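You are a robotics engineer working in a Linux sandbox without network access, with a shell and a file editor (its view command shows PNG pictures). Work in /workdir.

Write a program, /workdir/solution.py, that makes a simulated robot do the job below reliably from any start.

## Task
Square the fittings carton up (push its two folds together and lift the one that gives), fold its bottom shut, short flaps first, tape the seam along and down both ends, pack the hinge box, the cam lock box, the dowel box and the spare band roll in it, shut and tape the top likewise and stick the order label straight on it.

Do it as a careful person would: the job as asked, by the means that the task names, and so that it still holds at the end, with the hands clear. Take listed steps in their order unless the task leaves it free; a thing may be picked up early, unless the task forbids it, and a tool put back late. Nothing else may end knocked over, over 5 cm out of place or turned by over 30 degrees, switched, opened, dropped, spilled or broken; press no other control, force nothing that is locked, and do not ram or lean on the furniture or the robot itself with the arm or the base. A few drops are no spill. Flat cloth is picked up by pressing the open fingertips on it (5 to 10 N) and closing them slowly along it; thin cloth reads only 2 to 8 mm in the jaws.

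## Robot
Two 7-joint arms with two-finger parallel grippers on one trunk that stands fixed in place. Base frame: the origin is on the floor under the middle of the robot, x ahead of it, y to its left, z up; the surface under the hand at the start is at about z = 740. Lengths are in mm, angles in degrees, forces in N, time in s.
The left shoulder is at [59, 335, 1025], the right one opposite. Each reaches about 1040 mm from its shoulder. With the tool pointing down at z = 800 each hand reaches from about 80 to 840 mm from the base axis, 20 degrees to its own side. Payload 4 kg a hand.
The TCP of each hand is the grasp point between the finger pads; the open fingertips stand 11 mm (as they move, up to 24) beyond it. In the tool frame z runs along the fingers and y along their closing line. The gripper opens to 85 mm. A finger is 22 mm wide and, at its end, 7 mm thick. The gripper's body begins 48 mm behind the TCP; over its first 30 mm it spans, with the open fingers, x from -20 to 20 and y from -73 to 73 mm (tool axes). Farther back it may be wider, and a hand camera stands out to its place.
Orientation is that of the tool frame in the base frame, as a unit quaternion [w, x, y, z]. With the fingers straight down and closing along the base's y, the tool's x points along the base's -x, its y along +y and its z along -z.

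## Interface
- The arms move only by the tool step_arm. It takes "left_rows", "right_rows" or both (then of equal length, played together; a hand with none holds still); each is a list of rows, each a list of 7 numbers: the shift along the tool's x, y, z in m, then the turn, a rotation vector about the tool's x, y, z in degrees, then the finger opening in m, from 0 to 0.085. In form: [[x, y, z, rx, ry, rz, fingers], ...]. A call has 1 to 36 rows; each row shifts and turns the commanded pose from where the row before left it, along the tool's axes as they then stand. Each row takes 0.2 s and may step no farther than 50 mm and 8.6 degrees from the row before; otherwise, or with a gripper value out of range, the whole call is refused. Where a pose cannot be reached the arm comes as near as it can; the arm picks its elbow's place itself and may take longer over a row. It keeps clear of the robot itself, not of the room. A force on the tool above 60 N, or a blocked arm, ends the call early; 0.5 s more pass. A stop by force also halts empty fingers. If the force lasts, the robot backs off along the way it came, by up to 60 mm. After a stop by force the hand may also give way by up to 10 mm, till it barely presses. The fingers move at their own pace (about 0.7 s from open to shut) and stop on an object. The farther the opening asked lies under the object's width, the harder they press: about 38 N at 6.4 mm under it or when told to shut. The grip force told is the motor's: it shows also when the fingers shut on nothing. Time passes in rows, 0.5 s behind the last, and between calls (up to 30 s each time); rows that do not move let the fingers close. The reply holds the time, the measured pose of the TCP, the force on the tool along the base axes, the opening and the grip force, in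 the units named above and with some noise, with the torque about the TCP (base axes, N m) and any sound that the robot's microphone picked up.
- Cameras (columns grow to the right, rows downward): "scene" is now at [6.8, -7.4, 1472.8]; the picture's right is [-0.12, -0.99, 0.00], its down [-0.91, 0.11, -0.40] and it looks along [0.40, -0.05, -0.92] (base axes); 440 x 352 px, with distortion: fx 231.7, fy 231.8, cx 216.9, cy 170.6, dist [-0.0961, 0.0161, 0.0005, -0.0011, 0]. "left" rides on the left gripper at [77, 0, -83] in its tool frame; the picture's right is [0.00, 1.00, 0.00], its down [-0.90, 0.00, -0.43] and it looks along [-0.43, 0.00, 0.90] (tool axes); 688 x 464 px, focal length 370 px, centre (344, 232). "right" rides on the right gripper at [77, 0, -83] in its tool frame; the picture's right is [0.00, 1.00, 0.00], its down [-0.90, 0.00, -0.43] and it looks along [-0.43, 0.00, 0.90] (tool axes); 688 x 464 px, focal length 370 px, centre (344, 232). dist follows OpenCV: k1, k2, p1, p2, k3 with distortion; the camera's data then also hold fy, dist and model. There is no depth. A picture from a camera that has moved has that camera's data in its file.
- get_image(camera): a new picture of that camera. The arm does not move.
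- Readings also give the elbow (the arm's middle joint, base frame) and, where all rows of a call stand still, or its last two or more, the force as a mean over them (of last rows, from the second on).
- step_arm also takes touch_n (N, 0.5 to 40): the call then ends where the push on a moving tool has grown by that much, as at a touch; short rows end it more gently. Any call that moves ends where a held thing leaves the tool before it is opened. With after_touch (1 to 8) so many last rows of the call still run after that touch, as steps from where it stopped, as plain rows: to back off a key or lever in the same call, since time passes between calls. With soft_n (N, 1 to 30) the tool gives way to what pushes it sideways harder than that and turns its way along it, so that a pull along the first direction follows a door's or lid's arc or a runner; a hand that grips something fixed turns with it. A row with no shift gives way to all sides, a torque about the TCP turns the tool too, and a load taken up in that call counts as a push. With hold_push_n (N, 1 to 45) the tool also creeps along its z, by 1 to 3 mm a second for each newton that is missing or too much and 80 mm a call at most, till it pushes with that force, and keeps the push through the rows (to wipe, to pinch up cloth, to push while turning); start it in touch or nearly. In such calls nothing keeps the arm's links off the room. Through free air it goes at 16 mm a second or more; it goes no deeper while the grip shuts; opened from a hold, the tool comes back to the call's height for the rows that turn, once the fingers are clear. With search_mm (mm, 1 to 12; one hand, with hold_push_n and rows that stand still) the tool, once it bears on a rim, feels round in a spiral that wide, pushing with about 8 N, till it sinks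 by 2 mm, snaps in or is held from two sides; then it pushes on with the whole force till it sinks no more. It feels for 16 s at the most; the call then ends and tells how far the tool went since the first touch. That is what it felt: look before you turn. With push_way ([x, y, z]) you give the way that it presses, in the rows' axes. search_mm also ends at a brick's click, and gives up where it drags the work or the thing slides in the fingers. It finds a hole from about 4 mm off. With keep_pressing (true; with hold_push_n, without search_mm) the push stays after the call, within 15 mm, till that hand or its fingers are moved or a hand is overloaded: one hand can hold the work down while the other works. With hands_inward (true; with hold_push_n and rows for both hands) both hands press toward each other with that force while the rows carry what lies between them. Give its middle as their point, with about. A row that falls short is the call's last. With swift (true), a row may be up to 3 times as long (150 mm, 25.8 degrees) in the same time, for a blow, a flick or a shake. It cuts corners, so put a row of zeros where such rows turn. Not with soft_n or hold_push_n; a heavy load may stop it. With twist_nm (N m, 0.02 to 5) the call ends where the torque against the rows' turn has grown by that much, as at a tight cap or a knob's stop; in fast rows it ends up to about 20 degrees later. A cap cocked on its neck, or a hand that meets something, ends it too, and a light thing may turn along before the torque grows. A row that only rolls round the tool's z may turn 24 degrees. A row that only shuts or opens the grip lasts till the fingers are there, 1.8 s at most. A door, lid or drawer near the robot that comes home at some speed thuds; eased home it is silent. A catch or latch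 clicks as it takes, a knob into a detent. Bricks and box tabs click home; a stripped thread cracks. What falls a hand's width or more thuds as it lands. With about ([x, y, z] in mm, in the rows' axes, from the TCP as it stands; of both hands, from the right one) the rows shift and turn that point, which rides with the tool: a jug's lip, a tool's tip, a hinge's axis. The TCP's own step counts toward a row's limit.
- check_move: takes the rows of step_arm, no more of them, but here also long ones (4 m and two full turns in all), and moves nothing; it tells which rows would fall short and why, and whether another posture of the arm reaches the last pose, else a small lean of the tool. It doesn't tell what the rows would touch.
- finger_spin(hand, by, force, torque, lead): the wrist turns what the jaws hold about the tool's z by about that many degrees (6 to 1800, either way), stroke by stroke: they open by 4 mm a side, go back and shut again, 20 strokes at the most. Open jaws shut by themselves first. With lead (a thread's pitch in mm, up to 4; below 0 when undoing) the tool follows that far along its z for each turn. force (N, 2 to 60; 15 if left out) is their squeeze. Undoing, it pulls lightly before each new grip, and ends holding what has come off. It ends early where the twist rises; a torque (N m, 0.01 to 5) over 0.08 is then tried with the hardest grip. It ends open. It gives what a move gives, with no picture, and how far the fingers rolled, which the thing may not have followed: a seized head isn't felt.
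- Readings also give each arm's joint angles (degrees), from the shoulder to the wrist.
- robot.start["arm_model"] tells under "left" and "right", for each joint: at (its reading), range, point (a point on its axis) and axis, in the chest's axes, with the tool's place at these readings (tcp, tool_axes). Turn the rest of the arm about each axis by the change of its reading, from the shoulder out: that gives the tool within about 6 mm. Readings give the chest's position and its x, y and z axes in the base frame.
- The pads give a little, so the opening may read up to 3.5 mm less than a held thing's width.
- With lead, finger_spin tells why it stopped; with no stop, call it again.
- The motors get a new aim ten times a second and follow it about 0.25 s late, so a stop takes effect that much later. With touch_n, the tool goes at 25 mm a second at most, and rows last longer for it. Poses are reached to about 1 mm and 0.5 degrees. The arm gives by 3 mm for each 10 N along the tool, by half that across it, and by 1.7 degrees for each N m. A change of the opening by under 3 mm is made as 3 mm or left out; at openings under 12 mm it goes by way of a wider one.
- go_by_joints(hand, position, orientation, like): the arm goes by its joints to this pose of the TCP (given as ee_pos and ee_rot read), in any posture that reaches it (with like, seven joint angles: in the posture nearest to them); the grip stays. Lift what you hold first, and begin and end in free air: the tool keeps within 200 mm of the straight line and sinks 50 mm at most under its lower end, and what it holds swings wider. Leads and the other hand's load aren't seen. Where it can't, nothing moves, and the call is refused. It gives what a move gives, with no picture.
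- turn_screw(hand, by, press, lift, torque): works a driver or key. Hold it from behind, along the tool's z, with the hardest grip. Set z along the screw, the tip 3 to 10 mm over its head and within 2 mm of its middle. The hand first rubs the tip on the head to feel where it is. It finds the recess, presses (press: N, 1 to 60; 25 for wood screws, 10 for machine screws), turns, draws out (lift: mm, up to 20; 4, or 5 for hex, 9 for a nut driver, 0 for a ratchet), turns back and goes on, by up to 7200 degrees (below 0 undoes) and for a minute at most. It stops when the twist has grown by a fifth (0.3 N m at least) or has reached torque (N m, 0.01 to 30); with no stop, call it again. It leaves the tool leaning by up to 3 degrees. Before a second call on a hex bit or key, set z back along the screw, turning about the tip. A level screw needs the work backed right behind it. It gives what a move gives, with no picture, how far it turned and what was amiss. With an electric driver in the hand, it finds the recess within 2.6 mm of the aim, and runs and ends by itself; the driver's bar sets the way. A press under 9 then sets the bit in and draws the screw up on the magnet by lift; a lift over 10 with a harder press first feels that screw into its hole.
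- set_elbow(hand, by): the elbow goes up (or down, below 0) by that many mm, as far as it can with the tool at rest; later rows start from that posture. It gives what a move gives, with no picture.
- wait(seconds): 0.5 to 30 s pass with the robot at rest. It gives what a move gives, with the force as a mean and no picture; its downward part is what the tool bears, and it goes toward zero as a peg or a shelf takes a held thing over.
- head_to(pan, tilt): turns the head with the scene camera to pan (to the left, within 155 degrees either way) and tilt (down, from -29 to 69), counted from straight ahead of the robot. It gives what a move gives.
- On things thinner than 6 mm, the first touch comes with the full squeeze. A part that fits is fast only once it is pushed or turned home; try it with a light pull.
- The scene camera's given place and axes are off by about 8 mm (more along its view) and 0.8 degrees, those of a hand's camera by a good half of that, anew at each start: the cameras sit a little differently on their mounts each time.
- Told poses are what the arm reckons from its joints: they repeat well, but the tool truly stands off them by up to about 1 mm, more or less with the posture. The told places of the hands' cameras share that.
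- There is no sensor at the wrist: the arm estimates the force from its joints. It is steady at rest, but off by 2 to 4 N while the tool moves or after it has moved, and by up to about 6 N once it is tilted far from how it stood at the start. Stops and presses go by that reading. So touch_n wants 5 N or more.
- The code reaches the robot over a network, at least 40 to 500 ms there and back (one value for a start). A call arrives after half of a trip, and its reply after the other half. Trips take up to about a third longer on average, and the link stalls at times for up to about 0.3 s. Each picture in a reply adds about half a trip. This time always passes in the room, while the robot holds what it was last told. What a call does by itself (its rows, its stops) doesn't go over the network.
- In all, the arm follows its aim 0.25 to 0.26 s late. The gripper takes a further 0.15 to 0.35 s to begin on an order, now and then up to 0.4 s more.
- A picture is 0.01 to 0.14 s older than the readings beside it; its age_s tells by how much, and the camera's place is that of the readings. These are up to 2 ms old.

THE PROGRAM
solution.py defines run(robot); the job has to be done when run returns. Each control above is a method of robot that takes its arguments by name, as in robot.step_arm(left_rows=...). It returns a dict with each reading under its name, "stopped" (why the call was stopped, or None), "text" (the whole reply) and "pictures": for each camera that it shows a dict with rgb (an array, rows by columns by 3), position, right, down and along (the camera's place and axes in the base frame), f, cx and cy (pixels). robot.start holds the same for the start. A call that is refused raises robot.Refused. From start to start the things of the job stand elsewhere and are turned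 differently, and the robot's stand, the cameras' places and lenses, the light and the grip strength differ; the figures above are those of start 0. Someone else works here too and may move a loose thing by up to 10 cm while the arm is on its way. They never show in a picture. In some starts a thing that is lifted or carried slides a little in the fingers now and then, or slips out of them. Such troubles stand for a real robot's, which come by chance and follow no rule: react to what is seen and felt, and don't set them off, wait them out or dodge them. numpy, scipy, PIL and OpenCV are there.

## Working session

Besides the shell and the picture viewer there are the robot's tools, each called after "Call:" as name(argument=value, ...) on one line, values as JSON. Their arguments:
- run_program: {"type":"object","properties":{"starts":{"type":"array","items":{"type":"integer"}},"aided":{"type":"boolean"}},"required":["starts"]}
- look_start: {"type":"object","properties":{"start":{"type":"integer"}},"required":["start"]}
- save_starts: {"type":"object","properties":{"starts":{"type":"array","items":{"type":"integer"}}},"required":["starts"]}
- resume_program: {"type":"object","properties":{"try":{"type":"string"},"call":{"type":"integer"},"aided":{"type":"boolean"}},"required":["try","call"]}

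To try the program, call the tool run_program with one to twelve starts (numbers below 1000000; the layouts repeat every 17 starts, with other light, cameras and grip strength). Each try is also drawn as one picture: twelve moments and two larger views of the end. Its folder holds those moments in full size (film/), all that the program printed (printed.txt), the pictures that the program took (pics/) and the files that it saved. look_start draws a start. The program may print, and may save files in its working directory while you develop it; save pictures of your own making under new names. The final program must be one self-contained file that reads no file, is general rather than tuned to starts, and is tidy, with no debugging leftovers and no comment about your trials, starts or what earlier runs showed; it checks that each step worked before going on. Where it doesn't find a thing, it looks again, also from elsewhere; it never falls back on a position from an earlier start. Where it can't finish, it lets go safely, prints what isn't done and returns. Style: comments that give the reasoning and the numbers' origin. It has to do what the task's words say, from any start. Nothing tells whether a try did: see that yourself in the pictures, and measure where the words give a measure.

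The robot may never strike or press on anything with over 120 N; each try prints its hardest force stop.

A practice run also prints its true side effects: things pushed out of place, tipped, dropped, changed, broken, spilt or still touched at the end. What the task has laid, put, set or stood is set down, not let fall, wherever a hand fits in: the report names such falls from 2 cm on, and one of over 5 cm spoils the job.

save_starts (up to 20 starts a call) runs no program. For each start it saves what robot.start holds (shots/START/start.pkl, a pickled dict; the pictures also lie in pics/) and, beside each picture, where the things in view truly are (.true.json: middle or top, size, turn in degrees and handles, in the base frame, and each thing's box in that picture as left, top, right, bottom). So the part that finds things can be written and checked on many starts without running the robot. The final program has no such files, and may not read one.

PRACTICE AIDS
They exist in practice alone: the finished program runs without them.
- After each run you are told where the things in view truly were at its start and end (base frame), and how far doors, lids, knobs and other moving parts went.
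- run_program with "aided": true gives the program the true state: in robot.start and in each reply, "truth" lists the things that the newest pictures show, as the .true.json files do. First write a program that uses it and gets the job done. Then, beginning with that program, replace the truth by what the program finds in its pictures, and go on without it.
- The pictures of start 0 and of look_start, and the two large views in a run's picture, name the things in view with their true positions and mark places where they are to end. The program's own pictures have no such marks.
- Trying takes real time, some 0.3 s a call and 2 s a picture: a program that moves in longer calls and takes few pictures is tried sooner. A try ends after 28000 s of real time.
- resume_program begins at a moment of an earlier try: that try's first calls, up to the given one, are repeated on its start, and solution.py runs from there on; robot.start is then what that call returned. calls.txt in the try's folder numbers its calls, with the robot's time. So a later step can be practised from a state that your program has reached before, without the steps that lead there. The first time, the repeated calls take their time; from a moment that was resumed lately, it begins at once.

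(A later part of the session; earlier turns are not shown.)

```bash
cd /workdir && sed -n 1,400p src/skills.py
```

```text
# ---------------------------------------------------------------- looking about

def park(body, eyes, *hands):
    """Up and out to the hand's own side, with the camera to the front."""
    middle = (eyes.left + eyes.right) / 4
    body.fly(**{h: (vec(500, middle + SIDE[h] * 360, 1080), frame(leaning(X, 20), X)) for h in hands})


def views_from(body, eyes, **poses):
    with suppress(FellShort):       # a picture tells from where it was taken
        body.fly(**{h: body.arm[h].within_reach(pose) for h, pose in poses.items()})
    return [eyes.view(h) for h in poses]


def vantages(body, eyes):
    """Views down on the table, from one pair of places after another."""
    for ahead, aside in ((230, 370), (200, 170), (370, 280), (90, 280)):
        eye = {h: vec(eyes.front + ahead, (eyes.left + eyes.right) / 2 + SIDE[h] * aside, TABLE + 450)
               for h in HANDS if h not in body.carrying}
        yield views_from(body, eyes, **{h: eye_pose(e, e - Z - SIDE[h] * .15 * Y, X) for h, e in eye.items()}) + [eyes.view(SCENE)]


def find(body, eyes, *names):
    """Looks for these things all over the table. Returns those that are not found."""
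    for views in vantages(body, eyes):
        names = [name for name in names if eyes.see(name, views) < LIKELY]
        if not names:
            break
    return [name for name in names if name not in eyes.place or look_over(body, eyes, name) < (LIKELY if name in GOODS else SEEN)]


def look_over(body, eyes, name):
    """A look from straight above with the nearer hand, which tells a thing's turn best."""
    point = eyes.place[name].middle
    hand = LEFT if point[1] > 60 else RIGHT
    return eyes.see(name, views_from(body, eyes, **{hand: eye_pose(point + 380 * Z, point, X)}))


def approach(body, eyes, name, hover, *cameras, close=None):
    """Someone may move a thing while the arm is on its way. So this flies to the poses that hover gives for its place
    and looks; if there is close, it goes on to those poses and looks again. Returns the place."""
    doubted = False
    for _ in range(4):
        before = eyes.place[name]
        body.fly(**hover(before))
        expect(eyes.look(name, *cameras), f'the {name} is not as expected')
        place, back = eyes.place[name], dict(body.aim)
        if place.near(before, 20, 10):
            if not close:
                return place
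            poses = close(place)
            body.move(mm=25, **poses)
            if doubted or eyes.unmoved(name, *cameras):
                return place
            doubted = True
            body.move(**{h: back[h] for h in poses})
    raise Trouble(f'the {name} does not stay in its place')


def survey(body, eyes):
    """Finds the table and the flat carton, and with the carton the errors of the cameras."""
    body.call('head_to', pan=0, tilt=52)
    body.shift(left=50 * Z, right=50 * Z)
    park(body, eyes, *HANDS)
    scene = eyes.view(SCENE)
    eyes.find_table(scene)
    expect(eyes.see(CARTON, [scene]) or not find(body, eyes, CARTON), 'the carton is not in sight')
    middle = eyes.place[CARTON].middle
    # Two views a hand, rolled a quarter turn apart, tell a camera's shift from its turn.
    views = views_from(body, eyes, **{h: eye_pose(middle + (-30, 130 * s, 440), middle + (-30, 100 * s, 0), X)
                                      for h, s in SIDE.items()})
    views += views_from(body, eyes, **{h: eye_pose(middle + (-100, 260 * s, 380), middle + (0, 60 * s, 0), s * Y)
                                       for h, s in SIDE.items()})
    expect(eyes.calibrate([scene, *views]), 'the views of the carton do not agree')
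    eyes.find_table(scene)


# ---------------------------------------------------------------- squaring the carton up

ALONG = -30     # where the fingers meet the folds: toward the robot, but wholly on the walls
SLIDE = 70      # the carton slides this far to the right as it rises, away from the goods


def drag_poses(flat, gap):
    """Shut fingertips on top of the flat carton; its left side lies a little lower."""
    return {h: by_tip(flat.at(-115 * s, ALONG + 10, gap + 11 - 1.5 * s), frame(leaning(flat.w, 15), flat.w))
            for h, s in SIDE.items()}


def drag(body, eyes, goal):
    """Shifts the flat carton, and turns it once it is clear of its neighbours."""
    def hover(flat):
        return {h: [body.arm[h].within_reach(drag_poses(flat, 200)[h]), drag_poses(flat, 0)[h]] for h in HANDS}

    flat = approach(body, eyes, CARTON, hover, *HANDS, SCENE, close=lambda flat: drag_poses(flat, 55))
    body.feel(**drag_poses(flat, 12))
    body.move(mm=5, rest=2, **drag_poses(flat, -7))
    way = [drag_poses(goal.but(yaw=yaw), -7) for yaw in np.linspace(flat.yaw, goal.yaw, 5)]
    body.move(mm=10, deg=4, **{h: [poses[h] for poses in way] for h in HANDS})
    body.move(mm=20, **drag_poses(goal, 40))
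    body.shift(left=100 * Z, right=100 * Z)
    eyes.note(CARTON, goal)


def fold_poses(flat):
    """Shut fingertips at the two folds. Flat finger faces would lock both layers in dead centre,
    so they lean, and a corner meets the lower layer on the left and the upper one on the right."""
    return (by_tip(flat.at(-203, ALONG, 2), frame(leaning(flat.u, 10), flat.w)),
            by_tip(flat.at(202, ALONG, 8), frame(leaning(-flat.u, 10), flat.w)))


def squared(flat):
    """Where the carton lies once it is square: its lower wall has not moved but for the slide."""
    return Place(*flat.at(SLIDE - 76)[:2], ON_SIDE, flat.yaw)


def square_up(body, eyes):
    """Squeezes the folds and lifts the right one on its arc."""
    def hover(flat):
        left, right = fold_poses(flat)
        return {LEFT: [body.arm[LEFT].within_reach(shifted(left, 200 * Z)), left],
                RIGHT: [body.arm[RIGHT].within_reach(shifted(right, 200 * Z)), right, shifted(right, 140 * Z - 150 * flat.u)]}

    def close(flat):
        expect(min(hand_gap(pose, eyes.others(CARTON)) for pose in fold_poses(flat)) > -2, 'there is no room at the folds')
        return {h: shifted(pose, 65 * Z) for h, pose in zip(HANDS, fold_poses(flat))}

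    flat = approach(body, eyes, CARTON, hover, *HANDS, SCENE, close=close)
    u, (left, right) = flat.u, fold_poses(flat)
    body.feel(left=shifted(left, 4 * Z), right=shifted(right, 4 * Z))
    body.move(left=left, right=right)
    body.shift(left=28 * u, right=-28 * u, mm=3, rest=2)
    tips = {h: body.pose(h)[0] + body.aim[h][1][:, 2] * tip_length(0) for h in HANDS}
    expect(abs((tips[RIGHT] - tips[LEFT]) @ u - 381) < 9, 'the fingers did not meet the folds')
    hub = tips[RIGHT] - 150 * (cos(2) * u + sin(2) * Z)

    def poses(angle):
        press = np.interp(angle, [10, 30, 50, 80], [16, 4, 2, 1])       # the squeeze fades as the fold gives
        short = np.interp(angle, [45, 80], [0, 5])                      # the finger rolls onto the corner
        lean = np.interp(angle, [20, 85], [10, 33])                     # clear of the rising left wall
        slide = np.interp(angle, [30, 85], [0, SLIDE]) * u
        roll = 7 * ((cos(10) - cos(lean)) * u + (sin(lean) - sin(10)) * Z)
        diagonal = unit((220 + 150 * cos(angle)) * u + 150 * sin(angle) * Z)
        arc = (150 - short) * (cos(angle) * u + sin(angle) * Z)
        tip = hub + slide + arc - press * diagonal
        tilt = next((t for t in range(0, 31) if body.arm[RIGHT].room(by_tip(tip, turned(u, t) @ right[1])) > 25), 30)
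        return (by_tip(tips[LEFT] + slide + press * u + roll, frame(leaning(u, lean), flat.w)),
                by_tip(tip + 10 * sin(tilt) * Z, turned(u, tilt) @ right[1]))

    way = [poses(a) for a in (10, 20, 30, 45, 60, 75, 85)]
    body.move(left=[p[0] for p in way], right=[p[1] for p in way], mm=8)
    body.shift(left=-25 * u + 30 * Z)
    body.shift(left=-50 * u + 170 * Z)
    crease_corners(body, squared(flat))


def crease_corners(body, box):
    """The corners spring back by 43 degrees, so they are creased that far past square. A finger on top does it:
    a push from the side would only slide the carton. The right hand keeps it up until that finger is there."""
    def on_top(angle, gap):
        top = box.at(-45 + 150 * cos(angle), ALONG / 2, HALF_WIDTH + 150 * (sin(angle) - 1) + 2 + gap)
        return by_tip(top, frame(leaning(box.u, 15), box.w))

    body.move(left=on_top(90, 40), rest=0)
    body.move(left=on_top(90, -4), mm=6, rest=2)
    expect(body.lag(LEFT)[2] > 1.5, 'the carton has not risen')
    body.shift(right=15 * Z + 6 * box.u, mm=5, rest=0)
    body.shift(right=60 * Z + 90 * box.u)
    body.move(left=[on_top(angle, -5) for angle in range(95, 136, 5)] + [on_top(135, -8)], mm=8)
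    body.wait(CREASE_TIME - 2)
    body.move(left=[on_top(angle, 0) for angle in (135, 127, 118, 109, 100, 92)] + [on_top(92, 15)], mm=8)
    body.shift(left=70 * Z - 90 * box.u)


# ---------------------------------------------------------------- carrying the carton

SPREAD = 60     # of the fingertips that hold the carton: both stay on its 96 mm wall


def wall_pose(hand, place, half, tilt, inner):
    """Fingertips on the wall that lies half from the middle, along u for the right hand and against it for the left.

    The hand leans out to clear wall and flaps, more so with its camera on the inner side, and is swung about u by tilt."""
    out, (lean, side) = -SIDE[hand] * place.u, (48, -1) if inner else (33, 1)
    down = turned(place.u, tilt) @ -Z
    R = frame(cos(lean) * down - sin(lean) * out, side * out)
    return by_tip(place.middle + half * out + 10 * side * R[:, 0], R, SPREAD)


class Carry:
    """A way for the carton between both hands, by its ends or its long walls.

    A flip lifts it and turns its near side up; otherwise it slides on the table."""

    def __init__(self, body, start, end, by_ends, flip, inner=()):
        self.arm, self.half = body.arm, HALF_LENGTH if by_ends else HALF_WIDTH
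        change = wrap(end.yaw - start.yaw, 180)
        self.start = start = start.but(yaw=start.yaw + (0 if by_ends else 90)).facing(-90)     # u to the right hand
        self.end = end = end.but(yaw=start.yaw + change)
        turn = 90 if flip else 0
        way = [(start.toward(end, f), turn * f) for f in np.linspace(0, 1, 5)]
        if flip:    # the farthest corner is 146 from the middle
            way = [(start, 0)] + [(p.but(z=TABLE + 165), t) for p, t in way] + [(end.but(z=end.middle[2] - 1), turn)]
        higher = 18 if end.middle[2] < ON_SIDE else 0       # on its bottom it is so low that the hands would meet things
        self.way = [(Place(*p.middle + turned(p.u, turn - t) @ Z * higher, p.yaw), t) for p, t in way]
        # On its side the carton stays square only between fingertips that lie one over the other.
        tilts = range(30, 76, 5) if flip else (-35, 35, 45) if start.middle[2] == ON_SIDE else range(-30, 31, 10)
        self.inner, self.tilt, self.margin = dict(inner), {}, 60
        for h, arm in body.arm.items():
            # The wrist's roll ends where the camera points at the shoulder.
            self.inner.setdefault(h, any(unit((arm.shoulder - p.middle)[:2]) @ p.u[:2] * -SIDE[h] > cos(30) for p, _ in way))
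            rooms = {tilt: arm.room(*[wall_pose(h, p, self.half, tilt - t, self.inner[h]) for p, t in self.way[:2] + self.way[-2:]])
                     for tilt in tilts}
            self.tilt[h] = max(rooms, key=lambda tilt: min(rooms[tilt], 60) - abs(tilt - turn * .6) / 3)
            self.margin = min(self.margin, rooms[self.tilt[h]])

    def poses(self, gap, part=slice(None)):
        return {h: [wall_pose(h, p, self.half + gap, self.tilt[h] - t, self.inner[h]) for p, t in self.way[part]] for h in HANDS}

    def off(self, place, height, wish):
        """Poses well out from the walls and their flaps, tilted as near to each hand's wish as the arm reaches."""
        poses = {}
        for h, arm in self.arm.items():
            options = [wall_pose(h, place.but(z=height), self.half + 48, wish[h] + change, self.inner[h])
                       for change in sorted(range(-60, 61, 10), key=abs)]
            poses[h] = arm.within_reach(max(options, key=lambda pose: min(arm.room(pose), 10)))
        return poses

    def above(self, place):
        return self.off(place, max(place.middle[2] + 175, TABLE + 245), dict.fromkeys(HANDS, 15))

    def beside(self, index):
        place, turn = self.way[index]
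        return self.off(place, place.middle[2] + 70, {h: self.tilt[h] - turn for h in HANDS})


def carry(body, eyes, end, by_ends=True, flip=False):
    """Squeezes the carton between both hands and brings it to end."""
    def hover(place):
        plan = Carry(body, place, end, by_ends, flip)
        inner.update(plan.inner)        # the wrists are then set for that
        return {h: [pose, plan.beside(0)[h]] + plan.poses(0)[h] for h, pose in plan.above(plan.start).items()}

    def squeeze(place):
        """Each hand aims 7 mm into the wall, which takes some 10 N."""
        return (body.lag(RIGHT) - body.lag(LEFT)) @ place.u

    inner, noted = {}, eyes.place[CARTON]
    plan = Carry(body, approach(body, eyes, CARTON, hover, *HANDS, SCENE), end, by_ends, flip, inner)
    expect(eyes.place[CARTON].u @ noted.u > 0, 'the carton lies the other way round')
    first, last = slice(1), slice(-1, None)
    body.feel(**{h: [pose] + plan.poses(22, first)[h] for h, pose in plan.beside(0).items()})
    # From this near only the head sees it whole.
    expect(not (eyes.look(CARTON, SCENE) and not eyes.place[CARTON].near(plan.start.but(yaw=eyes.place[CARTON].yaw), 22, 1)),
           'the carton has been moved')
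    # The push spreads the fingers. They open as it comes, or the robot takes it for a grip and stops when that fades.
    body.move(mm=5, rest=0, **{h: (*poses[0][:2], SPREAD - 4) for h, poses in plan.poses(-5, first).items()})
    body.move(mm=5, rest=3, **plan.poses(-7, first))
    expect(7 < squeeze(plan.start) < 22, 'the carton is not between the hands')
    # If it slides on the way, the fingers may get onto a flap and then come down on the rim.
    expect(not body.move(mm=15, deg=5, rest=2, wary=25, **plan.poses(-7, slice(1, None))), 'the carton has slid in the hands')
    held = squeeze(plan.end)
    body.move(mm=8, **plan.poses(22, last))
    body.move(**{h: [plan.beside(-1)[h], pose] for h, pose in plan.above(plan.end).items()})
    expect(held > 5, 'the carton slipped out of the hands')


def swing(body, eyes, goal):
    """Slides and yaws the standing carton: by its ends while they point more to the sides, else by its long walls."""
    while not eyes.place[CARTON].near(goal, 25, 7):
        start = eyes.place[CARTON].facing(0)
        end = goal.but(z=start.middle[2]).facing(start.yaw)
        for change in (-133, -47, 47, 133):
            if min(start.yaw, end.yaw) + 8 < change < max(start.yaw, end.yaw) - 8:
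                end = start.toward(end, (change - start.yaw) / (end.yaw - start.yaw))
        carry(body, eyes, end, abs(wrap((start.yaw + end.yaw) / 2, 180)) > 47)
        eyes.note(CARTON, end)


# ---------------------------------------------------------------- folding the flaps

CREASE_TIME = 10        # a crease held this long springs back by 40 %; longer gains nothing


def flap_pose(hinge, inward, angle, R, radius, gap=0):
    """Fingertips on the outer face of a flap that is folded inward by angle."""
    along, face = cos(angle) * Z + sin(angle) * inward, sin(angle) * Z - cos(angle) * inward
    corner = 10.5 * abs(R[:, 0] @ face) + 6.5 * abs(R[:, 1] @ face)
    return by_tip(hinge + radius * along + (2.5 + corner + gap) * face, R)


def fold_short_flaps(body, eyes):
    """Folds both at once, as one alone would push the carton away. Creased to 130 degrees,
    just short of the goods, they come to rest near 78."""
    def pose(box, hand, angle, gap=0):
        inward = SIDE[hand] * box.facing(-90).u
        hinge = box.at(z=SHORT_HINGE) - (HALF_LENGTH - 1.5) * inward
        return flap_pose(hinge, inward, angle, frame(leaning(inward, 15), -inward), 55, gap)

    def hover(box):
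        return {h: [body.arm[h].within_reach(shifted(pose(box, h, 0, 35), 100 * Z)), pose(box, h, 130)] for h in HANDS}

    def lay_flat(box, *hands):
        body.move(mm=8, **{h: [pose(box, h, a) for a in range(0, 91, 15)] for h in hands})

    def fold(box, backing):
        body.feel(**{h: pose(box, h, 0, 18) for h in HANDS})
        if backing:
            body.feel(**{backing: [shifted(pose(box, backing, 0, gap), -70 * Z) for gap in (18, 1)]})
            lay_flat(box, *set(HANDS) - {backing})
            body.move(**{backing: pose(box, backing, 0, 18)})
            lay_flat(box, backing)
        else:
            lay_flat(box, *HANDS)
        stopped = body.move(mm=5, touch=20, **{h: [pose(box, h, a) for a in (105, 118, 130)] for h in HANDS})
        body.wait(CREASE_TIME)
        body.move(mm=8, **{h: [pose(box, h, a) for a in (115, 100, 85, 62)[2 * stopped:]] for h in HANDS})
        body.shift(**{h: 90 * Z - SIDE[h] * 70 * box.u for h in HANDS})

    # If one flap was bent in already, the other pushes the carton away and stays up. Then a hand backs the wall.
    box, backing = approach(body, eyes, CARTON, hover, *HANDS, SCENE).facing(-90), None
    for _ in range(3):
        fold(box, backing)
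        before, box = box, approach(body, eyes, CARTON, hover, *HANDS, SCENE).facing(-90)
        pushed = (box.middle - before.middle) @ before.u
        if abs(pushed) < 25:
            return
        backing = RIGHT if pushed > 0 else LEFT
    raise Trouble('the carton gives way in place of its short flaps')


def fold_long_flaps(body, eyes):
    """A long flap jams on the short ones unless these lie flat, so the left hand holds them down
    for the right flap, which then holds them for the left one."""
    def hinge(box, hand):
        return box.at(-70, SIDE[hand] * (HALF_WIDTH - 1.5), LONG_HINGE)

    def on_edge(box, angle, gap=0):
        """Pressing on the flap's edge pins the light carton, where a push on its face would slide it."""
        w, press = box.w, np.interp(angle, [10, 35], [4.5, 1.5]) - gap
        point = (FLAP - press) * (cos(angle) * Z + sin(angle) * w) + 1.5 * (sin(angle) * Z - cos(angle) * w)
        return by_tip(hinge(box, RIGHT) + point, frame(leaning(w, np.interp(angle, [15, 45], [20, 40])), -w))

    def on_face(box, hand, angle, lean, radius, gap=0):
        inward = -SIDE[hand] * box.w
        return flap_pose(hinge(box, hand), inward, angle, frame(leaning(inward, lean), -box.w), radius, gap)

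    def holding(box, height=0):
        return by_tip(box.at(0, 30, LONG_HINGE - 6 + height), frame(leaning(-box.w, 10), -box.w), 85)

    def hover(box):
        box = box.facing(0)
        return {RIGHT: [shifted(on_edge(box, 0, 70), -80 * box.w), on_edge(box, 0), on_edge(box, 60)],
                LEFT: [body.arm[LEFT].within_reach(shifted(holding(box, 135), 40 * box.w)), holding(box)]}

    box = approach(body, eyes, CARTON, hover, *HANDS, SCENE).facing(0)
    body.move(left=holding(box, 100))
    body.feel(left=holding(box, 35))
    body.move(left=holding(box), mm=8)
    body.move(right=on_edge(box, 0, 20))
    body.move(right=[on_edge(box, a) for a in (0, 5, 10, 15, 20, 27, 35, 45)]
              + [on_face(box, RIGHT, a, 50, r) for a, r in ((60, 60), (75, 52), (90, 45), (101, 45))], mm=5, rest=2)
    expect(norm(body.lag(RIGHT)) < 13, 'the right long flap jams')
    body.move(left=holding(box, 105))
    body.move(left=[shifted(on_face(box, LEFT, 0, 30, 50, 25), 60 * Z), on_face(box, LEFT, 0, 30, 50, 15)])
    body.move(left=[on_face(box, LEFT, a, 30, 50) for a in (0, 15, 30, 45, 60, 75, 90, 99)], mm=8, rest=2)
    expect(norm(body.lag(LEFT)) < 13, 'the left long flap jams')
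    body.wait(CREASE_TIME)
    body.shift(mm=10, **{h: 70 * Z + SIDE[h] * 40 * box.w for h in HANDS})
    body.shift(**{h: 50 * Z + SIDE[h] * 70 * box.w for h in HANDS})


# ---------------------------------------------------------------- taping

ROLLER = vec(180, 32, 8)    # in the tool's axes, with the gun gripped just behind its roll
DOWN = -47      # of the roller under the top: half way down the ends
FAR_LEAN = 6    # of the gun on the far end; the push then points at the grip
LEAN = 80       # on the near end; the blade cuts at 39


def gun_pose(box, u, height, lean):
    """The pose that has the roller u along the seam and height over the top, with the gun nose down
    and its handle leaning toward the near end."""
    R = frame(box.w, leaning(box.u, lean))
    return box.at(u, 0, HALF_HEIGHT + height) - R @ ROLLER, R


# The roller's way in short: (u, height, lean).
TAPE_WAY = ((160, 40, 0), (145, DOWN, 0), (118, 8, 0), (40, 8, 0), (-40, 8, 25), (-105, 8, 55), (-117, -9, LEAN),
            (-117, DOWN, LEAN), (-145, DOWN, 30), (-150, 60, 20))


def beside_pose(box):
    """The left fingertips on the left flap, leaning away from the gun's path."""
    return by_tip(box.at(0, 53, HALF_HEIGHT - 2), frame(leaning(-box.w, 45), -box.w), 60)


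class Grasp:
```

```bash
cd /workdir && ./ev.sh 078_start264 "fold|lay_flat" | head -30; cat src/e11.py src/stop5.py src/stop7.py; sed -n 100,156p src/dbg.py; ls runs/076_start264 | head -30
```

```text
== 7 pack it and fold the short top flaps call 234
--
333 fold_short_flaps:1386  l[606 352 1011] e[-1 0 -1] F[-1 -0 -0] g0/32 r[631 22 1011] e[0 -1 0] F[-2 0 1] g0/32 | 697,192,790 y-86 t90 W 88 88 91 B 89 89 . . T 1 1 0 0
--
337 fold:1372  l[612 333 911] e[0 0 -0] F[2 -2 -1] g0/32 r[628 38 911] e[-1 1 -0] F[-2 0 0] g0/32 | 697,192,790 y-86 t90 W 88 88 91 B 89 89 . 90 T 1 1 0 0
338 lay_flat:1369  l[617 249 864] e[1 1 2] F[2 -1 3] g0/30 r[624 123 864] e[0 -0 2] F[-2 -2 6] g0/30 | 697,192,790 y-86 t90 W 88 88 91 B 89 89 . 90 T 87 87 0 0
339 fold:1380  l[617 252 831] e[1 -1 2] F[-1 0 4] g0/30 r[624 119 832] e[-0 2 3] F[-2 1 5] g0/30 | 697,192,790 y-86 t90 W 88 88 91 B 89 89 . 90 T 127 125 0 0
340 fold:1381  | 697,192,790 y-86 t90 W 88 88 91 B 89 89 . 90 T 127 126 0 0
341 fold:1382  l[616 257 886] e[0 1 -0] F[0 -2 1] g0/32 r[624 115 887] e[-0 1 0] F[-2 1 1] g0/32 | 697,192,790 y-86 t90 W 88 88 91 B 89 89 . 90 T 76 75 0 0
342 fold:1383  l[612 326 977] e[1 1 1] F[0 -3 -1] g0/32 r[627 44 977] e[-1 -1 1] F[-1 1 0] g0/32 | 697,192,790 y-86 t90 W 88 88 91 B 89 89 . 90 T 76 75 0 0
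343 fold_short_flaps:1389  l[611 351 1011] e[1 1 -0] F[2 -0 -0] g0/32 r[628 20 1011] e[-1 -1 -0] F[-1 0 2] g0/32 | 697,192,790 y-86 t90 W 88 88 91 B 89 89 . . T 76 75 0 0
--
== 8 fold the long top flaps call 346
--
375 fold_long_flaps:1421  l[636 230 976] e[-0 0 -0] F[-2 -1 -1] g85/0 r[507 18 999] e[-0 -0 -0] F[-1 1 3] g0/32 | 637,236,790 y-15 t90 W 88 88 91 B . 89 90 . T 76 75 0 0
--
380 fold_long_flaps:1422  l[626 192 942] e[-1 -1 0] F[0 -1 0] g85/0 | 637,236,790 y-15 t90 W 88 88 91 B 89 . 90 . T 76 75 0 0
381 fold_long_flaps:1423  l[627 192 877] e[-0 0 0] F[-1 -2 -0] g85/0 | 637,236,790 y-15 t90 W 88 88 91 B . . 90 90 T 76 75 0 0
382 fold_long_flaps:1424  l[626 192 843] e[-1 -0 1] F[0 -0 1] g85/1 | 637,236,790 y-15 t90 W . . 91 B 89 89 90 90 T 95 95 0 0
383 fold_long_flaps:1425  r[529 97 951] e[-0 -0 1] F[-1 1 1] g0/32 | 637,236,790 y-15 t90 W . . 91 B 89 89 90 90 T 94 94 0 0
384 fold_long_flaps:1426  r[540 136 863] e[1 2 8] F[-2 2 11] g0/30 | 637,236,790 y-15 t90 W 88 . 91 B 89 . 90 90 T 94 94 0 90
385 fold_long_flaps:1429  l[627 192 948] e[-0 0 1] F[-1 -1 -1] g85/0 | 637,236,790 y-15 t90 W 88 . 91 B 89 . 90 90 T 90 90 0 90
386 fold_long_flaps:1430  l[580 290 907] e[-0 -0 -0] F[1 -1 0] g0/31 | 637,236,790 y-15 t90 W 88 . 91 B 89 . 90 90 T 90 90 0 90
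387 fold_long_flaps:1431  l[562 218 865] e[1 2 7] F[-1 3 9] g0/30 | 636,234,790 y-15 t90 W 88 . 91 B 89 . 90 90 T 90 90 90 90
388 fold_long_flaps:1433  | 636,234,790 y-15 t90 W 88 . 91 B 89 . 90 90 T 90 90 90 90
389 fold_long_flaps:1434  l[571 254 930] e[-0 0 1] F[-1 -2 -2] g0/31 r[528 95 926] e[-1 0 1] F[-1 1 2] g0/32 | 636,234,790 y-15 t90 W 88 . 91 B 89 . 90 90 T 88 88 52 53
390 fold_long_flaps:1435  l[590 323 979] e[0 1 1] F[-2 -1 -2] g0/32 r[510 26 976] e[-1 -1 1] F[-1 1 1] g0/32 | 636,234,790 y-15 t90 W 88 . 91 B 89 . 90 90 T 88 88 52 53
_init = Body.__init__
def _forced(self, robot):
    _init(self, robot); self.sagged = True
Body.__init__ = _forced
class Done(Exception): pass
def _to(self):
    self.check_tape(); self.labelled = True
Job.turn_over = _to
def _pack(self):
    self.labelled = True
Job.pack = _pack
    if t and t.get('handles'):
        p, R = eyes.body.pose(hand); c, h = (vec(*t['centre']) - p) @ R, (vec(*t['handles'][0]) - p) @ R
        log('  true gun: dx %.1f' % (c[0] - 39), 'z at centre %.1f' % (c[2] - 8), 'turn %.1f' % -math.degrees((c[2] - h[2]) / 93))
    return r
def _flat(x):
    if isinstance(x, Place): return ('P', *x.middle.tolist(), float(x.yaw))
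    if isinstance(x, np.ndarray): return ('A', x.tolist())
    if isinstance(x, dict): return {k: _flat(v) for k, v in x.items()}
    if isinstance(x, (list, tuple)): return type(x)(_flat(v) for v in x)
    return x.item() if isinstance(x, np.generic) else x
def _unflat(x):
    if isinstance(x, tuple) and x and x[0] == 'P': return Place(*x[1:])
    if isinstance(x, tuple) and x and x[0] == 'A': return np.array(x[1])
    if isinstance(x, dict): return {k: _unflat(v) for k, v in x.items()}
    if isinstance(x, (list, tuple)): return type(x)(_unflat(v) for v in x)
    return x
_sfg = Eyes.see_fallen_gun
def _dbg_sfg(self, views, near, *a):
    SHARES.clear(); t0 = time.process_time(); ok = _sfg(self, views, near, *a); t = TRUTH.get('red tape gun')
    log('  fallen', ok, 'near', F(near), 'sh', F(100 * vec(*sorted(SHARES)[::-1][:5])), *([F(self.place[GUN].middle), 'y%.0f' % wrap(self.place[GUN].yaw), F(self.model[GUN].values)] if ok else []),
        'true %s y%d t%s' % (F(t['centre']), t['yaw'], t.get('tilt')) if t else '', 'cpu %.1f' % (time.process_time() - t0))
    _overlay('fal' + ('' if ok else '_NO'), views, self.solids(GUN) if ok else [])
    return ok
Eyes.see_fallen_gun = _dbg_sfg
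_lg = lift_gun
def lift_gun(body, eyes, hand, grasp, *a):
    log('  lift', hand, grasp.quarter, grasp.pitch, body.sagged); _lg(body, eyes, hand, grasp, *a)
def dump(job):
    e, b = job.eyes, job.body
    ids = {n: (FORMS.index(m) if n == CARTON else 0 if n == GUN else e.stances[n].index(m)) for n, m in e.model.items()}
    open('state%d.txt' % NCALL[0], 'w').write(repr(_flat(dict(job={k: v for k, v in vars(job).items() if k not in ('body', 'eyes', 'steps')}, ids=ids,
                     eyes={k: v for k, v in vars(e).items() if k not in ('body', 'stances', 'model', 'seen')},
                     aim=b.aim, carrying=b.carrying, width=b.width, wall=b.arm[RIGHT].wall, call=NCALL[0]))))
STATE = None
def restore(job):
    s, e, b = _unflat(STATE), job.eyes, job.body
    vars(job).update(s['job']); vars(e).update(s['eyes']); NCALL[0] = s['call']
    for n, k in s['ids'].items(): e.model[n] = FORMS[k] if n == CARTON else e.stances[n][k]
    b.grasp = USUAL
    b.width = s.get('width', {h: b.opening(h) for h in s['carrying']}); e.level = e.level * np.ones(3)
    e.stances[CARTON] = [e.model[CARTON]]; e.seen = set(e.model); job.stage = s['ids'][CARTON]
    b.carrying, b.arm[RIGHT].wall = s['carrying'], s['wall']
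    b.aim = {h: (*b.pose(h), s['aim'][h][2]) for h in HANDS}
def run(robot):
    job = Job(robot)
    if STATE: restore(job)
    def logged(name, f):
        def g():
            log('==', job.stage, name, 'call', NCALL[0]); dump(job); f()
        return g
    job.steps = [(n, logged(n, f)) for n, f in job.steps]
    try:
        job.run()
    except Exception:
        log(traceback.format_exc()); raise
    finally:
        log('table', job.eyes.front, job.eyes.right, job.eyes.left, job.eyes.leaflet, {k: np.round(v, 1).tolist() for k, v in job.eyes.error.items()})
calls.txt
film
film.png
log.txt
o007_car.jpg
o013_fit.jpg
o017_spa_NO.jpg
o021_spa_NO.jpg
o025_spa_NO.jpg
o031_tap.jpg
o035_car.jpg
o039_car.jpg
o058_car.jpg
o061_car.jpg
o070_car.jpg
o080_car.jpg
o083_car.jpg
o093_car.jpg
o096_car.jpg
o109_car.jpg
o124_car.jpg
o128_tap.jpg
o130_tap.jpg
o133_fit.jpg
o138_fit.jpg
o141_fit.jpg
o171_fit.jpg
o178_tap.jpg
o182_car.jpg
o187_car.jpg
```

```bash
cd /workdir && cat src/job.py; ls runs/076_start264/state*
```

```text
# ---------------------------------------------------------------- where to work

TURNING = 160   # the carton needs this radius to swing or flip: 146 to its farthest corner


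def clearance(discs, points):
    """The least gap between discs on the table (x, y, radius) and points."""
    return (cdist(points[:, :2], discs[:, :2]) - discs[:, 2]).min()


def discs(places, radius):
    return np.array([(*place.middle[:2], radius) for place in places])


def work_spots(body, eyes, gun_home):
    """Where to stand the carton: across for flips and packing, and more or less lengthwise for taping,
    whose way uses up most of the right arm's reach."""
    right, left = body.arm[RIGHT], body.arm[LEFT]
    home = [dots(gun_home.put(s)) for s in (*GUN_MODEL.solids(), *GUN_MODEL.extras)]      # a gun that was moved goes back
    fixed, goods = np.vstack([eyes.points(GUN, LABEL), *home]), [eyes.points(name) for name in GOODS]

    def space(x, y, front, back):
        """Goods can be moved, so they only count a little."""
        disc = vec(x, y, TURNING)[None]
        gap = min(x - eyes.front - front, eyes.to_leaflet(vec(x, y)) - back, clearance(disc, fixed))
        narrow = max(0, y + TURNING + 200 - eyes.left)      # the strip that is left for them
        return 3 * min(gap, 15) - 6 * sum(clearance(disc, points) < 0 for points in goods) - abs(y - 40) / 10 - narrow / 2

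    def taping(x, y, yaw):
        boxes = [Place(x, y, z, yaw) for z in (ON_FLAPS, ON_BOTTOM)]
        p, R = gun_pose(boxes[0], -117, -9, LEAN)
        off_left_arm = norm((p - 115 * R[:, 0] - left.shoulder)[:2]) - 90       # the end of the gun's handle
        return min(min(right.room(gun_pose(b, 150, DOWN, 0), gun_pose(b, 118, 15, 0), gun_pose(b, -117, -9, LEAN),
                                  gun_pose(b, -145, DOWN, 30)), left.room(beside_pose(b)), off_left_arm) for b in boxes)

    def strain(x, y, yaw):
        ways = [[gun_pose(Place(x, y, z, yaw), *point) for point in TAPE_WAY] for z in (ON_FLAPS, ON_BOTTOM)]
        return max(min((right.strain(q, way) for q in right.postures(way[0])), default=100) for way in ways)

    def turning(x, y):
        low = Place(x, y, ON_BOTTOM, -90)
        return min(Carry(body, low.but(z=ON_SIDE), low, True, True).margin,
                   left.room(pack_pose(low, 55, 0, 0, 200), pack_pose(low, 55, -25, -17, 68)) + 20)

    grid = [(x, y) for x in eyes.front + np.arange(100, 300, 12) for y in range(-80, 221, 20)]
    # The gun's roll stands out 205 behind the middle at the height of the leaflet's foot.
    spaces = sorted(((space(x, y, 125, 205), x, y) for x, y in grid), reverse=True)
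    expect(spaces[0][0] > -120, 'there is no room to work')
    spots = sorted(((room + min(taping(x, y, yaw), 60) - abs(yaw + 10) / 2, x, y, yaw)
                    for room, x, y in spaces[:110] for yaw in range(-25, 6, 5)), reverse=True)
    _, x, y, yaw = max(spots[:30:2], key=lambda spot: spot[0] - strain(*spot[1:]))
    spaces = sorted(((space(*spot, 95, TURNING) - norm(vec(x, y) - spot) / 10, *spot) for spot in grid), reverse=True)
    across = max(spaces[:70:2], key=lambda s: s[0] + turning(*s[1:]))[1:]
    return Place(*across, ON_FLAPS, -90), Place(x, y, ON_FLAPS, yaw)


def swept(start, goal):
    """Points on the flat carton's outline as it is first shifted and then turned from start to goal."""
    corners = sheet((-FOLD, FOLD), (-124.5, 124.5), (0, 0))
    outline = np.linspace(corners, corners[[1, 3, 0, 2]], 13)[:12].reshape(-1, 3)
    between = goal.but(yaw=start.yaw)
    places = [start.toward(between, f) for f in np.linspace(0, 1, 5)] + [between.toward(goal, f) for f in np.linspace(0, 1, 6)]
    return np.array([place.put(outline) for place in places])


def flip_zone(box):
    """The ground that the carton and the left hand need for a flip."""
    return np.vstack([discs([box], TURNING), discs([Place(*box.at(-165, -40), 0)], 60)])


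def squaring_zone(flat, goal, across):
    """Where no goods may be while the flat carton is dragged to goal, squared up and flipped."""
    zone = [discs([Place(*goal.at(-FOLD - 20, ALONG), 0)], 42), flip_zone(squared(goal)), flip_zone(across)]
    if goal is not flat:
        points = swept(flat, goal)[1:].reshape(-1, 3)
        zone.append(np.c_[points[:, :2], np.full(len(points), 8)])
    return np.vstack(zone)


def squaring_place(body, eyes, across):
    """Where to square the carton up: as it lies, or dragged to where fingers fit at its folds and it is in good reach."""
    flat = eyes.place[CARTON]
    fixed, goods = eyes.points(GUN, LABEL), [eyes.points(name)[::3] for name in GOODS]
    fixed_discs = np.c_[fixed[::2, :2], np.zeros(len(fixed[::2]))]

    def gaps(outline):
        return min(clearance(fixed_discs, outline), eyes.to_leaflet(outline).min())

    def merit(goal):
        left, right = fold_poses(goal)
        lying = squared(goal)
        needs = [hand_gap(right, fixed) - 6, clearance(discs([lying], TURNING), fixed),
                 eyes.to_leaflet(lying.middle) - TURNING, min(goal.at(u, -48)[0] for u in (-FOLD, FOLD)) - eyes.front - 20,
                 body.arm[LEFT].room(shifted(left, 65 * Z)) - 5, body.arm[RIGHT].room(shifted(right, 65 * Z)) - 5]
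        return (5 * sum(min(need, 0) for need in needs) - norm((lying.middle - across.middle)[:2]) / 4
                - max(0, abs(goal.yaw + 90) - 12) * 4 - (goal is not flat) * (20 + norm(goal.middle - flat.middle) / 10))

    def on_the_way(goal):
        outlines, zone = swept(flat, goal), squaring_zone(flat, goal, across)
        scrape = min(0, gaps(outlines.reshape(-1, 3)) - min(gaps(outlines[0]) - 1, 8))
        return 10 * scrape - 15 * sum(clearance(zone, points) < 0 for points in goods)

    goals = [Place(*flat.middle + (dx, dy, 0), yaw) for dx in range(-150, 76, 15) for dy in range(-120, 136, 15)
             for yaw in {np.clip(flat.yaw, -100, -80), -90}]
    return max([flat] + sorted(goals, key=merit)[-120:], key=lambda goal: merit(goal) + on_the_way(goal))


# ---------------------------------------------------------------- the job

MISHAPS = (Trouble, LookupError, ValueError, ArithmeticError, cv2.error)    # the others: from a scene that makes no sense
# Folded short flaps and tape hardly change the outline, and neither suffers from being done twice.
REPEATABLE = (2, 4, 7, 9)
TRIES = 9       # for each step; packing alone has four things that may slip


class Job:
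    """The form that the carton is in tells which step comes next."""

    def __init__(self, robot):
        self.body = Body(robot)
        self.eyes = Eyes(self.body)
        self.stage, self.surveyed, self.labelled = 0, False, False
        self.across = self.spot = self.gun_home = self.label_way = None
        self.tape_good, self.checked, self.retaped = False, [], []
        self.maybe_inside, self.lost, self.flaws, self.failures = [], [], [], [0] * len(FORMS)
        self.steps = [
            ('square the carton up', self.square), ('stand it bottom up', self.flip),
            ('fold the short bottom flaps', self.short_flaps), ('fold the long bottom flaps', self.long_flaps),
            ('tape the bottom', self.tape), ('turn it over', self.turn_over), ('stand it upright', self.flip),
            ('pack it and fold the short top flaps', self.pack), ('fold the long top flaps', self.long_flaps),
            ('tape the top', self.tape), ('stick the label on', self.label)]

    def enter(self, stage, place=None):
        """Notes the form that a step has left the carton in; the next look checks it."""
        eyes, self.stage = self.eyes, stage
        eyes.note(CARTON, place or eyes.place[CARTON], FORMS[stage])
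        eyes.stances[CARTON] = [FORMS[stage]]
        eyes.seen.discard(CARTON)

    def loose_goods(self):
        return [name for name in GOODS if name in self.eyes.place]

    def work_zone(self):
        return np.vstack([flip_zone(self.across), discs([self.spot], TURNING)])

    def clear(self, zone):
        """Sets aside the goods that lie in the zone, or that could not be picked up past the open carton."""
        body, eyes = self.body, self.eyes
        carton = np.vstack([dots(s) for s in FORMS[7].at(self.across.but(z=ON_BOTTOM))])
        in_the_way = [name for name in self.loose_goods() if clearance(zone, eyes.points(name)) < 0
                      or self.stage <= 7 and pick_poses(body, eyes, name, carton)[0] < 8]
        for name in sorted(in_the_way, key=lambda n: -pick_poses(body, eyes, n, eyes.others(n))[0]):
            park(body, eyes, RIGHT)
            take_good(body, eyes, name)
            set_aside(body, eyes, np.vstack([zone, discs([self.across], TURNING + 35)]))

    def square(self):
        body, eyes = self.body, self.eyes
        if not self.surveyed:
            survey(body, eyes)
            missing = find(body, eyes, GUN, LABEL, *GOODS)
            expect(not missing, 'not in sight: ' + ', '.join(missing))
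            expect(look_over(body, eyes, GUN) > LIKELY, f'the {GUN} is not as expected')
            self.surveyed, self.gun_home = True, eyes.place[GUN]
        self.across, self.spot = work_spots(body, eyes, self.gun_home)
        flat = eyes.place[CARTON]
        goal = squaring_place(body, eyes, self.across)
        self.clear(np.vstack([squaring_zone(flat, goal, self.across), self.work_zone()]))
        if goal is not flat:
            drag(body, eyes, goal)
        square_up(body, eyes)
        self.enter(1, squared(eyes.place[CARTON]))

    def flip(self):
        body, eyes, start = self.body, self.eyes, self.eyes.place[CARTON]
        # If it has tumbled so that its taped end is the near one, the flip stands it bottom up again.
        stage = 5 if self.stage == 6 and abs(wrap(start.yaw + 90)) > 90 else self.stage + 1
        end = self.across.but(z=FORMS[stage].height)
        if Carry(body, start, end, True, True).margin < 15:
            swing(body, eyes, self.across)
        carry(body, eyes, end, flip=True)
        self.enter(stage, end)

    def short_flaps(self):
        swing(self.body, self.eyes, self.across)
        fold_short_flaps(self.body, self.eyes)
        self.enter(self.stage + 1)

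    def long_flaps(self):
        swing(self.body, self.eyes, self.spot)
        fold_long_flaps(self.body, self.eyes)
        self.enter(self.stage + 1)

    def tape(self, again=False):
        body, eyes = self.body, self.eyes
        swing(body, eyes, self.spot)
        box = hold_shut(body, eyes)
        take_gun(body, eyes)
        self.tape_good = False
        self.tape_good = tape_seam(body, eyes, box) or again        # over tape, the sounds tell nothing
        if not again:
            self.enter(self.stage + 1)
        if self.tape_good:      # the sounds tell that it is shut better than a picture does
            eyes.seen.add(CARTON)
        self.put_gun_down()
        self.fetch_gun()

    def check_tape(self):
        """Tapes the seam again, twice at most, if it did not sound right or shows bare card."""
        while self.stage not in self.checked:
            good = self.tape_good and seam_covered(self.body, self.eyes)
            if good or self.retaped.count(self.stage) == 2:
                self.checked.append(self.stage)
                self.flaws += ['the tape does not cover the whole seam'] * (not good)
            else:
                self.retaped.append(self.stage)
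                self.tape(again=True)

    def turn_over(self):
        self.check_tape()
        swing(self.body, self.eyes, self.across)
        self.flip()

    def make_way(self, gap):
        """Slides the carton off a thing that has landed beside it; gap tells the fingers' room from given obstacles."""
        body, eyes, box = self.body, self.eyes, self.eyes.place[CARTON]
        walls, others = eyes.points(CARTON)[1:], eyes.others(CARTON)[::3]

        def merit(shift):
            return min(gap(walls + shift), 10) + min(cdist((walls + shift)[::4], others).min(), 20) - norm(shift) / 30

        shifts = [far * heading(way) for far in (50, 90, 130) for way in range(0, 360, 30)]
        shifts = [s for s in shifts if eyes.room(box.middle + s) > 85
                  and Carry(body, box, Place(*box.middle + s, box.yaw), abs(wrap(box.yaw, 180)) > 47, False).margin > 0]
        expect(shifts, 'there is no room to move the carton')
        swing(body, eyes, Place(*box.middle + max(shifts, key=merit), box.yaw))

    def make_room(self, name):
        """A good that slipped may have landed too near another or the carton for the fingers."""
        body, eyes = self.body, self.eyes

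        def gap(obstacles):
            return pick_poses(body, eyes, name, obstacles)[0]

        if gap(eyes.others(name)) > 0:
            return
        neighbour = max([CARTON, *self.loose_goods()], key=lambda other: gap(eyes.others(name, other)) - 99 * (other == name))
        if neighbour == CARTON:
            self.make_way(gap)
            neighbour = name
        take_good(body, eyes, neighbour)
        set_aside(body, eyes, discs([self.across], TURNING + 35))
        swing(body, eyes, self.across)

    def put_gun_down(self):
        """Back in its place if the right hand holds it the right way up; else plate down on a free spot, to be taken anew."""
        body, eyes = self.body, self.eyes
        hand = LEFT if body.carrying.get(LEFT) == GUN else RIGHT
        if body.grasp.quarter == 2:
            hand = hand_gun_over(body, eyes, hand)
        home = hand == RIGHT and body.grasp.quarter == 0 and body.arm[hand].room(body.grasp.laying(self.gun_home, 110)) > -10
        if lay_gun(body, eyes, hand, self.gun_home if home else free_gun_spot(body, eyes, hand)) and home:
            eyes.note(GUN, self.gun_home, GUN_MODEL)
            if eyes.look(GUN, hand) or look_over(body, eyes, GUN):
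                return
            del eyes.place[GUN]
        park(body, eyes, hand)

    def gun_is_home(self):
        return GUN in self.eyes.place and self.eyes.model[GUN] is GUN_MODEL

    def fetch_gun(self):
        """Brings a gun that has fallen back to its place. Where it can't be gripped, it is dragged first."""
        body, eyes = self.body, self.eyes
        for _ in range(6):
            if self.gun_is_home():
                return
            find_fallen_gun(body, eyes)
            gun, (_, pitch, roll) = eyes.place[GUN], eyes.model[GUN].values
            if gun.near(self.gun_home, 20, 10) and gun.u @ self.gun_home.u > 0 and abs(pitch) < 5 and abs(wrap(roll)) < 15:
                eyes.note(GUN, gun, GUN_MODEL)      # it lies flat there, as well as the fit can tell
            elif pick_gun_up(body, eyes):
                self.put_gun_down()
            else:
                drag_gun(body, eyes)
        raise Trouble('the tape gun is not back in its place')

    def locate(self, *names):
        """Finds these things anew. A good that shows inside the open carton is packed; so is one that slipped over it
        and does not show outside. Returns those that are not found."""
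        eyes = self.eyes
        missing = find(self.body, eyes, *names)
        for name in set(names) & set(GOODS):
            inside = (name in self.maybe_inside if name in missing
                      else self.stage == 7 and self.over_carton(eyes.place[name].middle, 0))
            self.lost = [other for other in self.lost if other != name] + [name] * (name in missing and not inside)
            if inside or name in missing:
                eyes.place.pop(name, None)
        return missing

    def over_carton(self, point, margin):
        box = self.eyes.place[CARTON]
        return abs((point - box.middle) @ box.u) < HALF_LENGTH + margin and abs((point - box.middle) @ box.w) < HALF_WIDTH + margin

    def pack_loose_goods(self):
        body, eyes = self.body, self.eyes
        for name in self.loose_goods():
            self.make_room(name)
            body.fly(right=watch_pose(body, eyes.place[CARTON]))
            take_good(body, eyes, name)
            try:
                put_good(body, eyes)
            except Slipped:
                if self.over_carton(body.pose(LEFT)[0], 60):
                    self.maybe_inside.append(name)
                raise

    def pack(self):
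        swing(self.body, self.eyes, self.across)
        self.pack_loose_goods()
        if self.lost:       # they may have been hidden by the others
            self.locate(*self.lost)
            self.pack_loose_goods()
        self.short_flaps()

    def label(self):
        body, eyes = self.body, self.eyes
        if LEFT not in body.carrying and (self.label_way is None or not find_label(body, eyes)):
            self.check_tape()
            swing(body, eyes, label_spot(body, eyes.place[CARTON].facing(0), -70))
            self.label_way = take_label(body, eyes)
        if LEFT in body.carrying:
            stick_label(body, eyes, self.label_way)
            park(body, eyes, LEFT)
        label = find_label(body, eyes)
        expect(label, 'the label is not on the carton')
        press_label(body, label)
        self.labelled = True
        self.flaws += ['the label is not straight'] * bool(abs(wrap(label.yaw - eyes.place[CARTON].yaw, 180)) > 8)

    def let_go(self):
        """Backs both hands off whatever they touch, lays down the gun or a good, and parks."""
        body, eyes = self.body, self.eyes
        body.aim = {h: (*body.pose(h), body.aim[h][2] if h in body.carrying else body.opening(h)) for h in HANDS}
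        for h in sorted(HANDS, key=lambda h: -body.aim[h][0][2]):
            if h not in body.carrying and body.opening(h) < 30 and body.now[h + '_grip_force'] > 8:
                body.grip(h, body.opening(h) + 12)
            p, R, _ = body.aim[h]
            back = p - 35 * R[:, 2] * (h not in body.carrying)
            up = max(0, 1060 + 120 * (body.carrying.get(h) == GUN) - p[2])
            with suppress(FellShort):
                body.move(mm=20, **{h: [(back, R), body.arm[h].within_reach((back + up * Z, R))]})
        park(body, eyes, LEFT)
        if GUN in body.carrying.values():
            self.put_gun_down()
        park(body, eyes, RIGHT)
        if body.carrying.get(LEFT) in GOODS:
            set_aside(body, eyes, self.work_zone())

    def take_stock(self):
        """Finds out how things stand: the last step may have failed, or done its work all the same."""
        eyes, stage = self.eyes, self.stage
        if not self.surveyed:
            return
        # Each step begins with a look, so it either has not begun or started from the right form.
        begun = CARTON in eyes.seen
        packing = stage == 7 and self.loose_goods()
        eyes.stances[CARTON] = FORMS[stage:stage + 2 - bool(packing)] if begun else FORMS[stage - 1:stage + 1]
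        if FORMS[6] in eyes.stances[CARTON] or stage == 7 and len(self.loose_goods()) == len(GOODS):
            eyes.stances[CARTON] = FORMS[5:8]       # it may have tumbled either way in a flip
        missing = self.locate(CARTON, *[GUN] * self.gun_is_home(), *self.loose_goods(), *[LABEL] * (self.label_way is None))
        expect(CARTON not in missing, 'the carton is in none of the forms that it should have')
        found = FORMS.index(eyes.model[CARTON])
        if found < stage or not (begun and stage in REPEATABLE):
            self.stage, eyes.stances[CARTON] = found, [FORMS[found]]
        if GUN in missing:
            del eyes.place[GUN]
        if self.failures[-1] < 4:       # the label needs no gun
            self.fetch_gun()
        if 0 < self.stage < 7:
            self.clear(self.work_zone())

    def run(self):
        sound = True
        while not self.labelled:
            stage = self.stage
            try:
                if not sound:
                    self.let_go()
                    self.take_stock()
                    sound, stage = True, self.stage
                self.steps[stage][1]()
            except MISHAPS as trouble:
                print(f'Trying to {self.steps[stage][0]}: {trouble}.')
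                sound = False
                self.failures[stage] += 1
                if self.failures[stage] == TRIES:
                    break
        try:
            self.let_go()
        except MISHAPS as trouble:
            print(f'Clearing the hands: {trouble}.')
        undone = [] if self.labelled else [name for name, _ in self.steps[self.stage:]]
        undone += self.flaws + [f'the {name} was dropped and not found again' for name in self.lost]
        undone += [f'the {GUN} is not back in its place'] * (self.surveyed and not self.gun_is_home())
        print('Not done: ' + '; '.join(undone) + '.' if undone else 'The carton is packed, taped and labelled.')


def run(robot):
    Job(robot).run()
runs/076_start264/state0.txt
runs/076_start264/state120.txt
runs/076_start264/state178.txt
runs/076_start264/state222.txt
runs/076_start264/state234.txt
runs/076_start264/state53.txt
runs/076_start264/state66.txt
runs/076_start264/state76.txt
```

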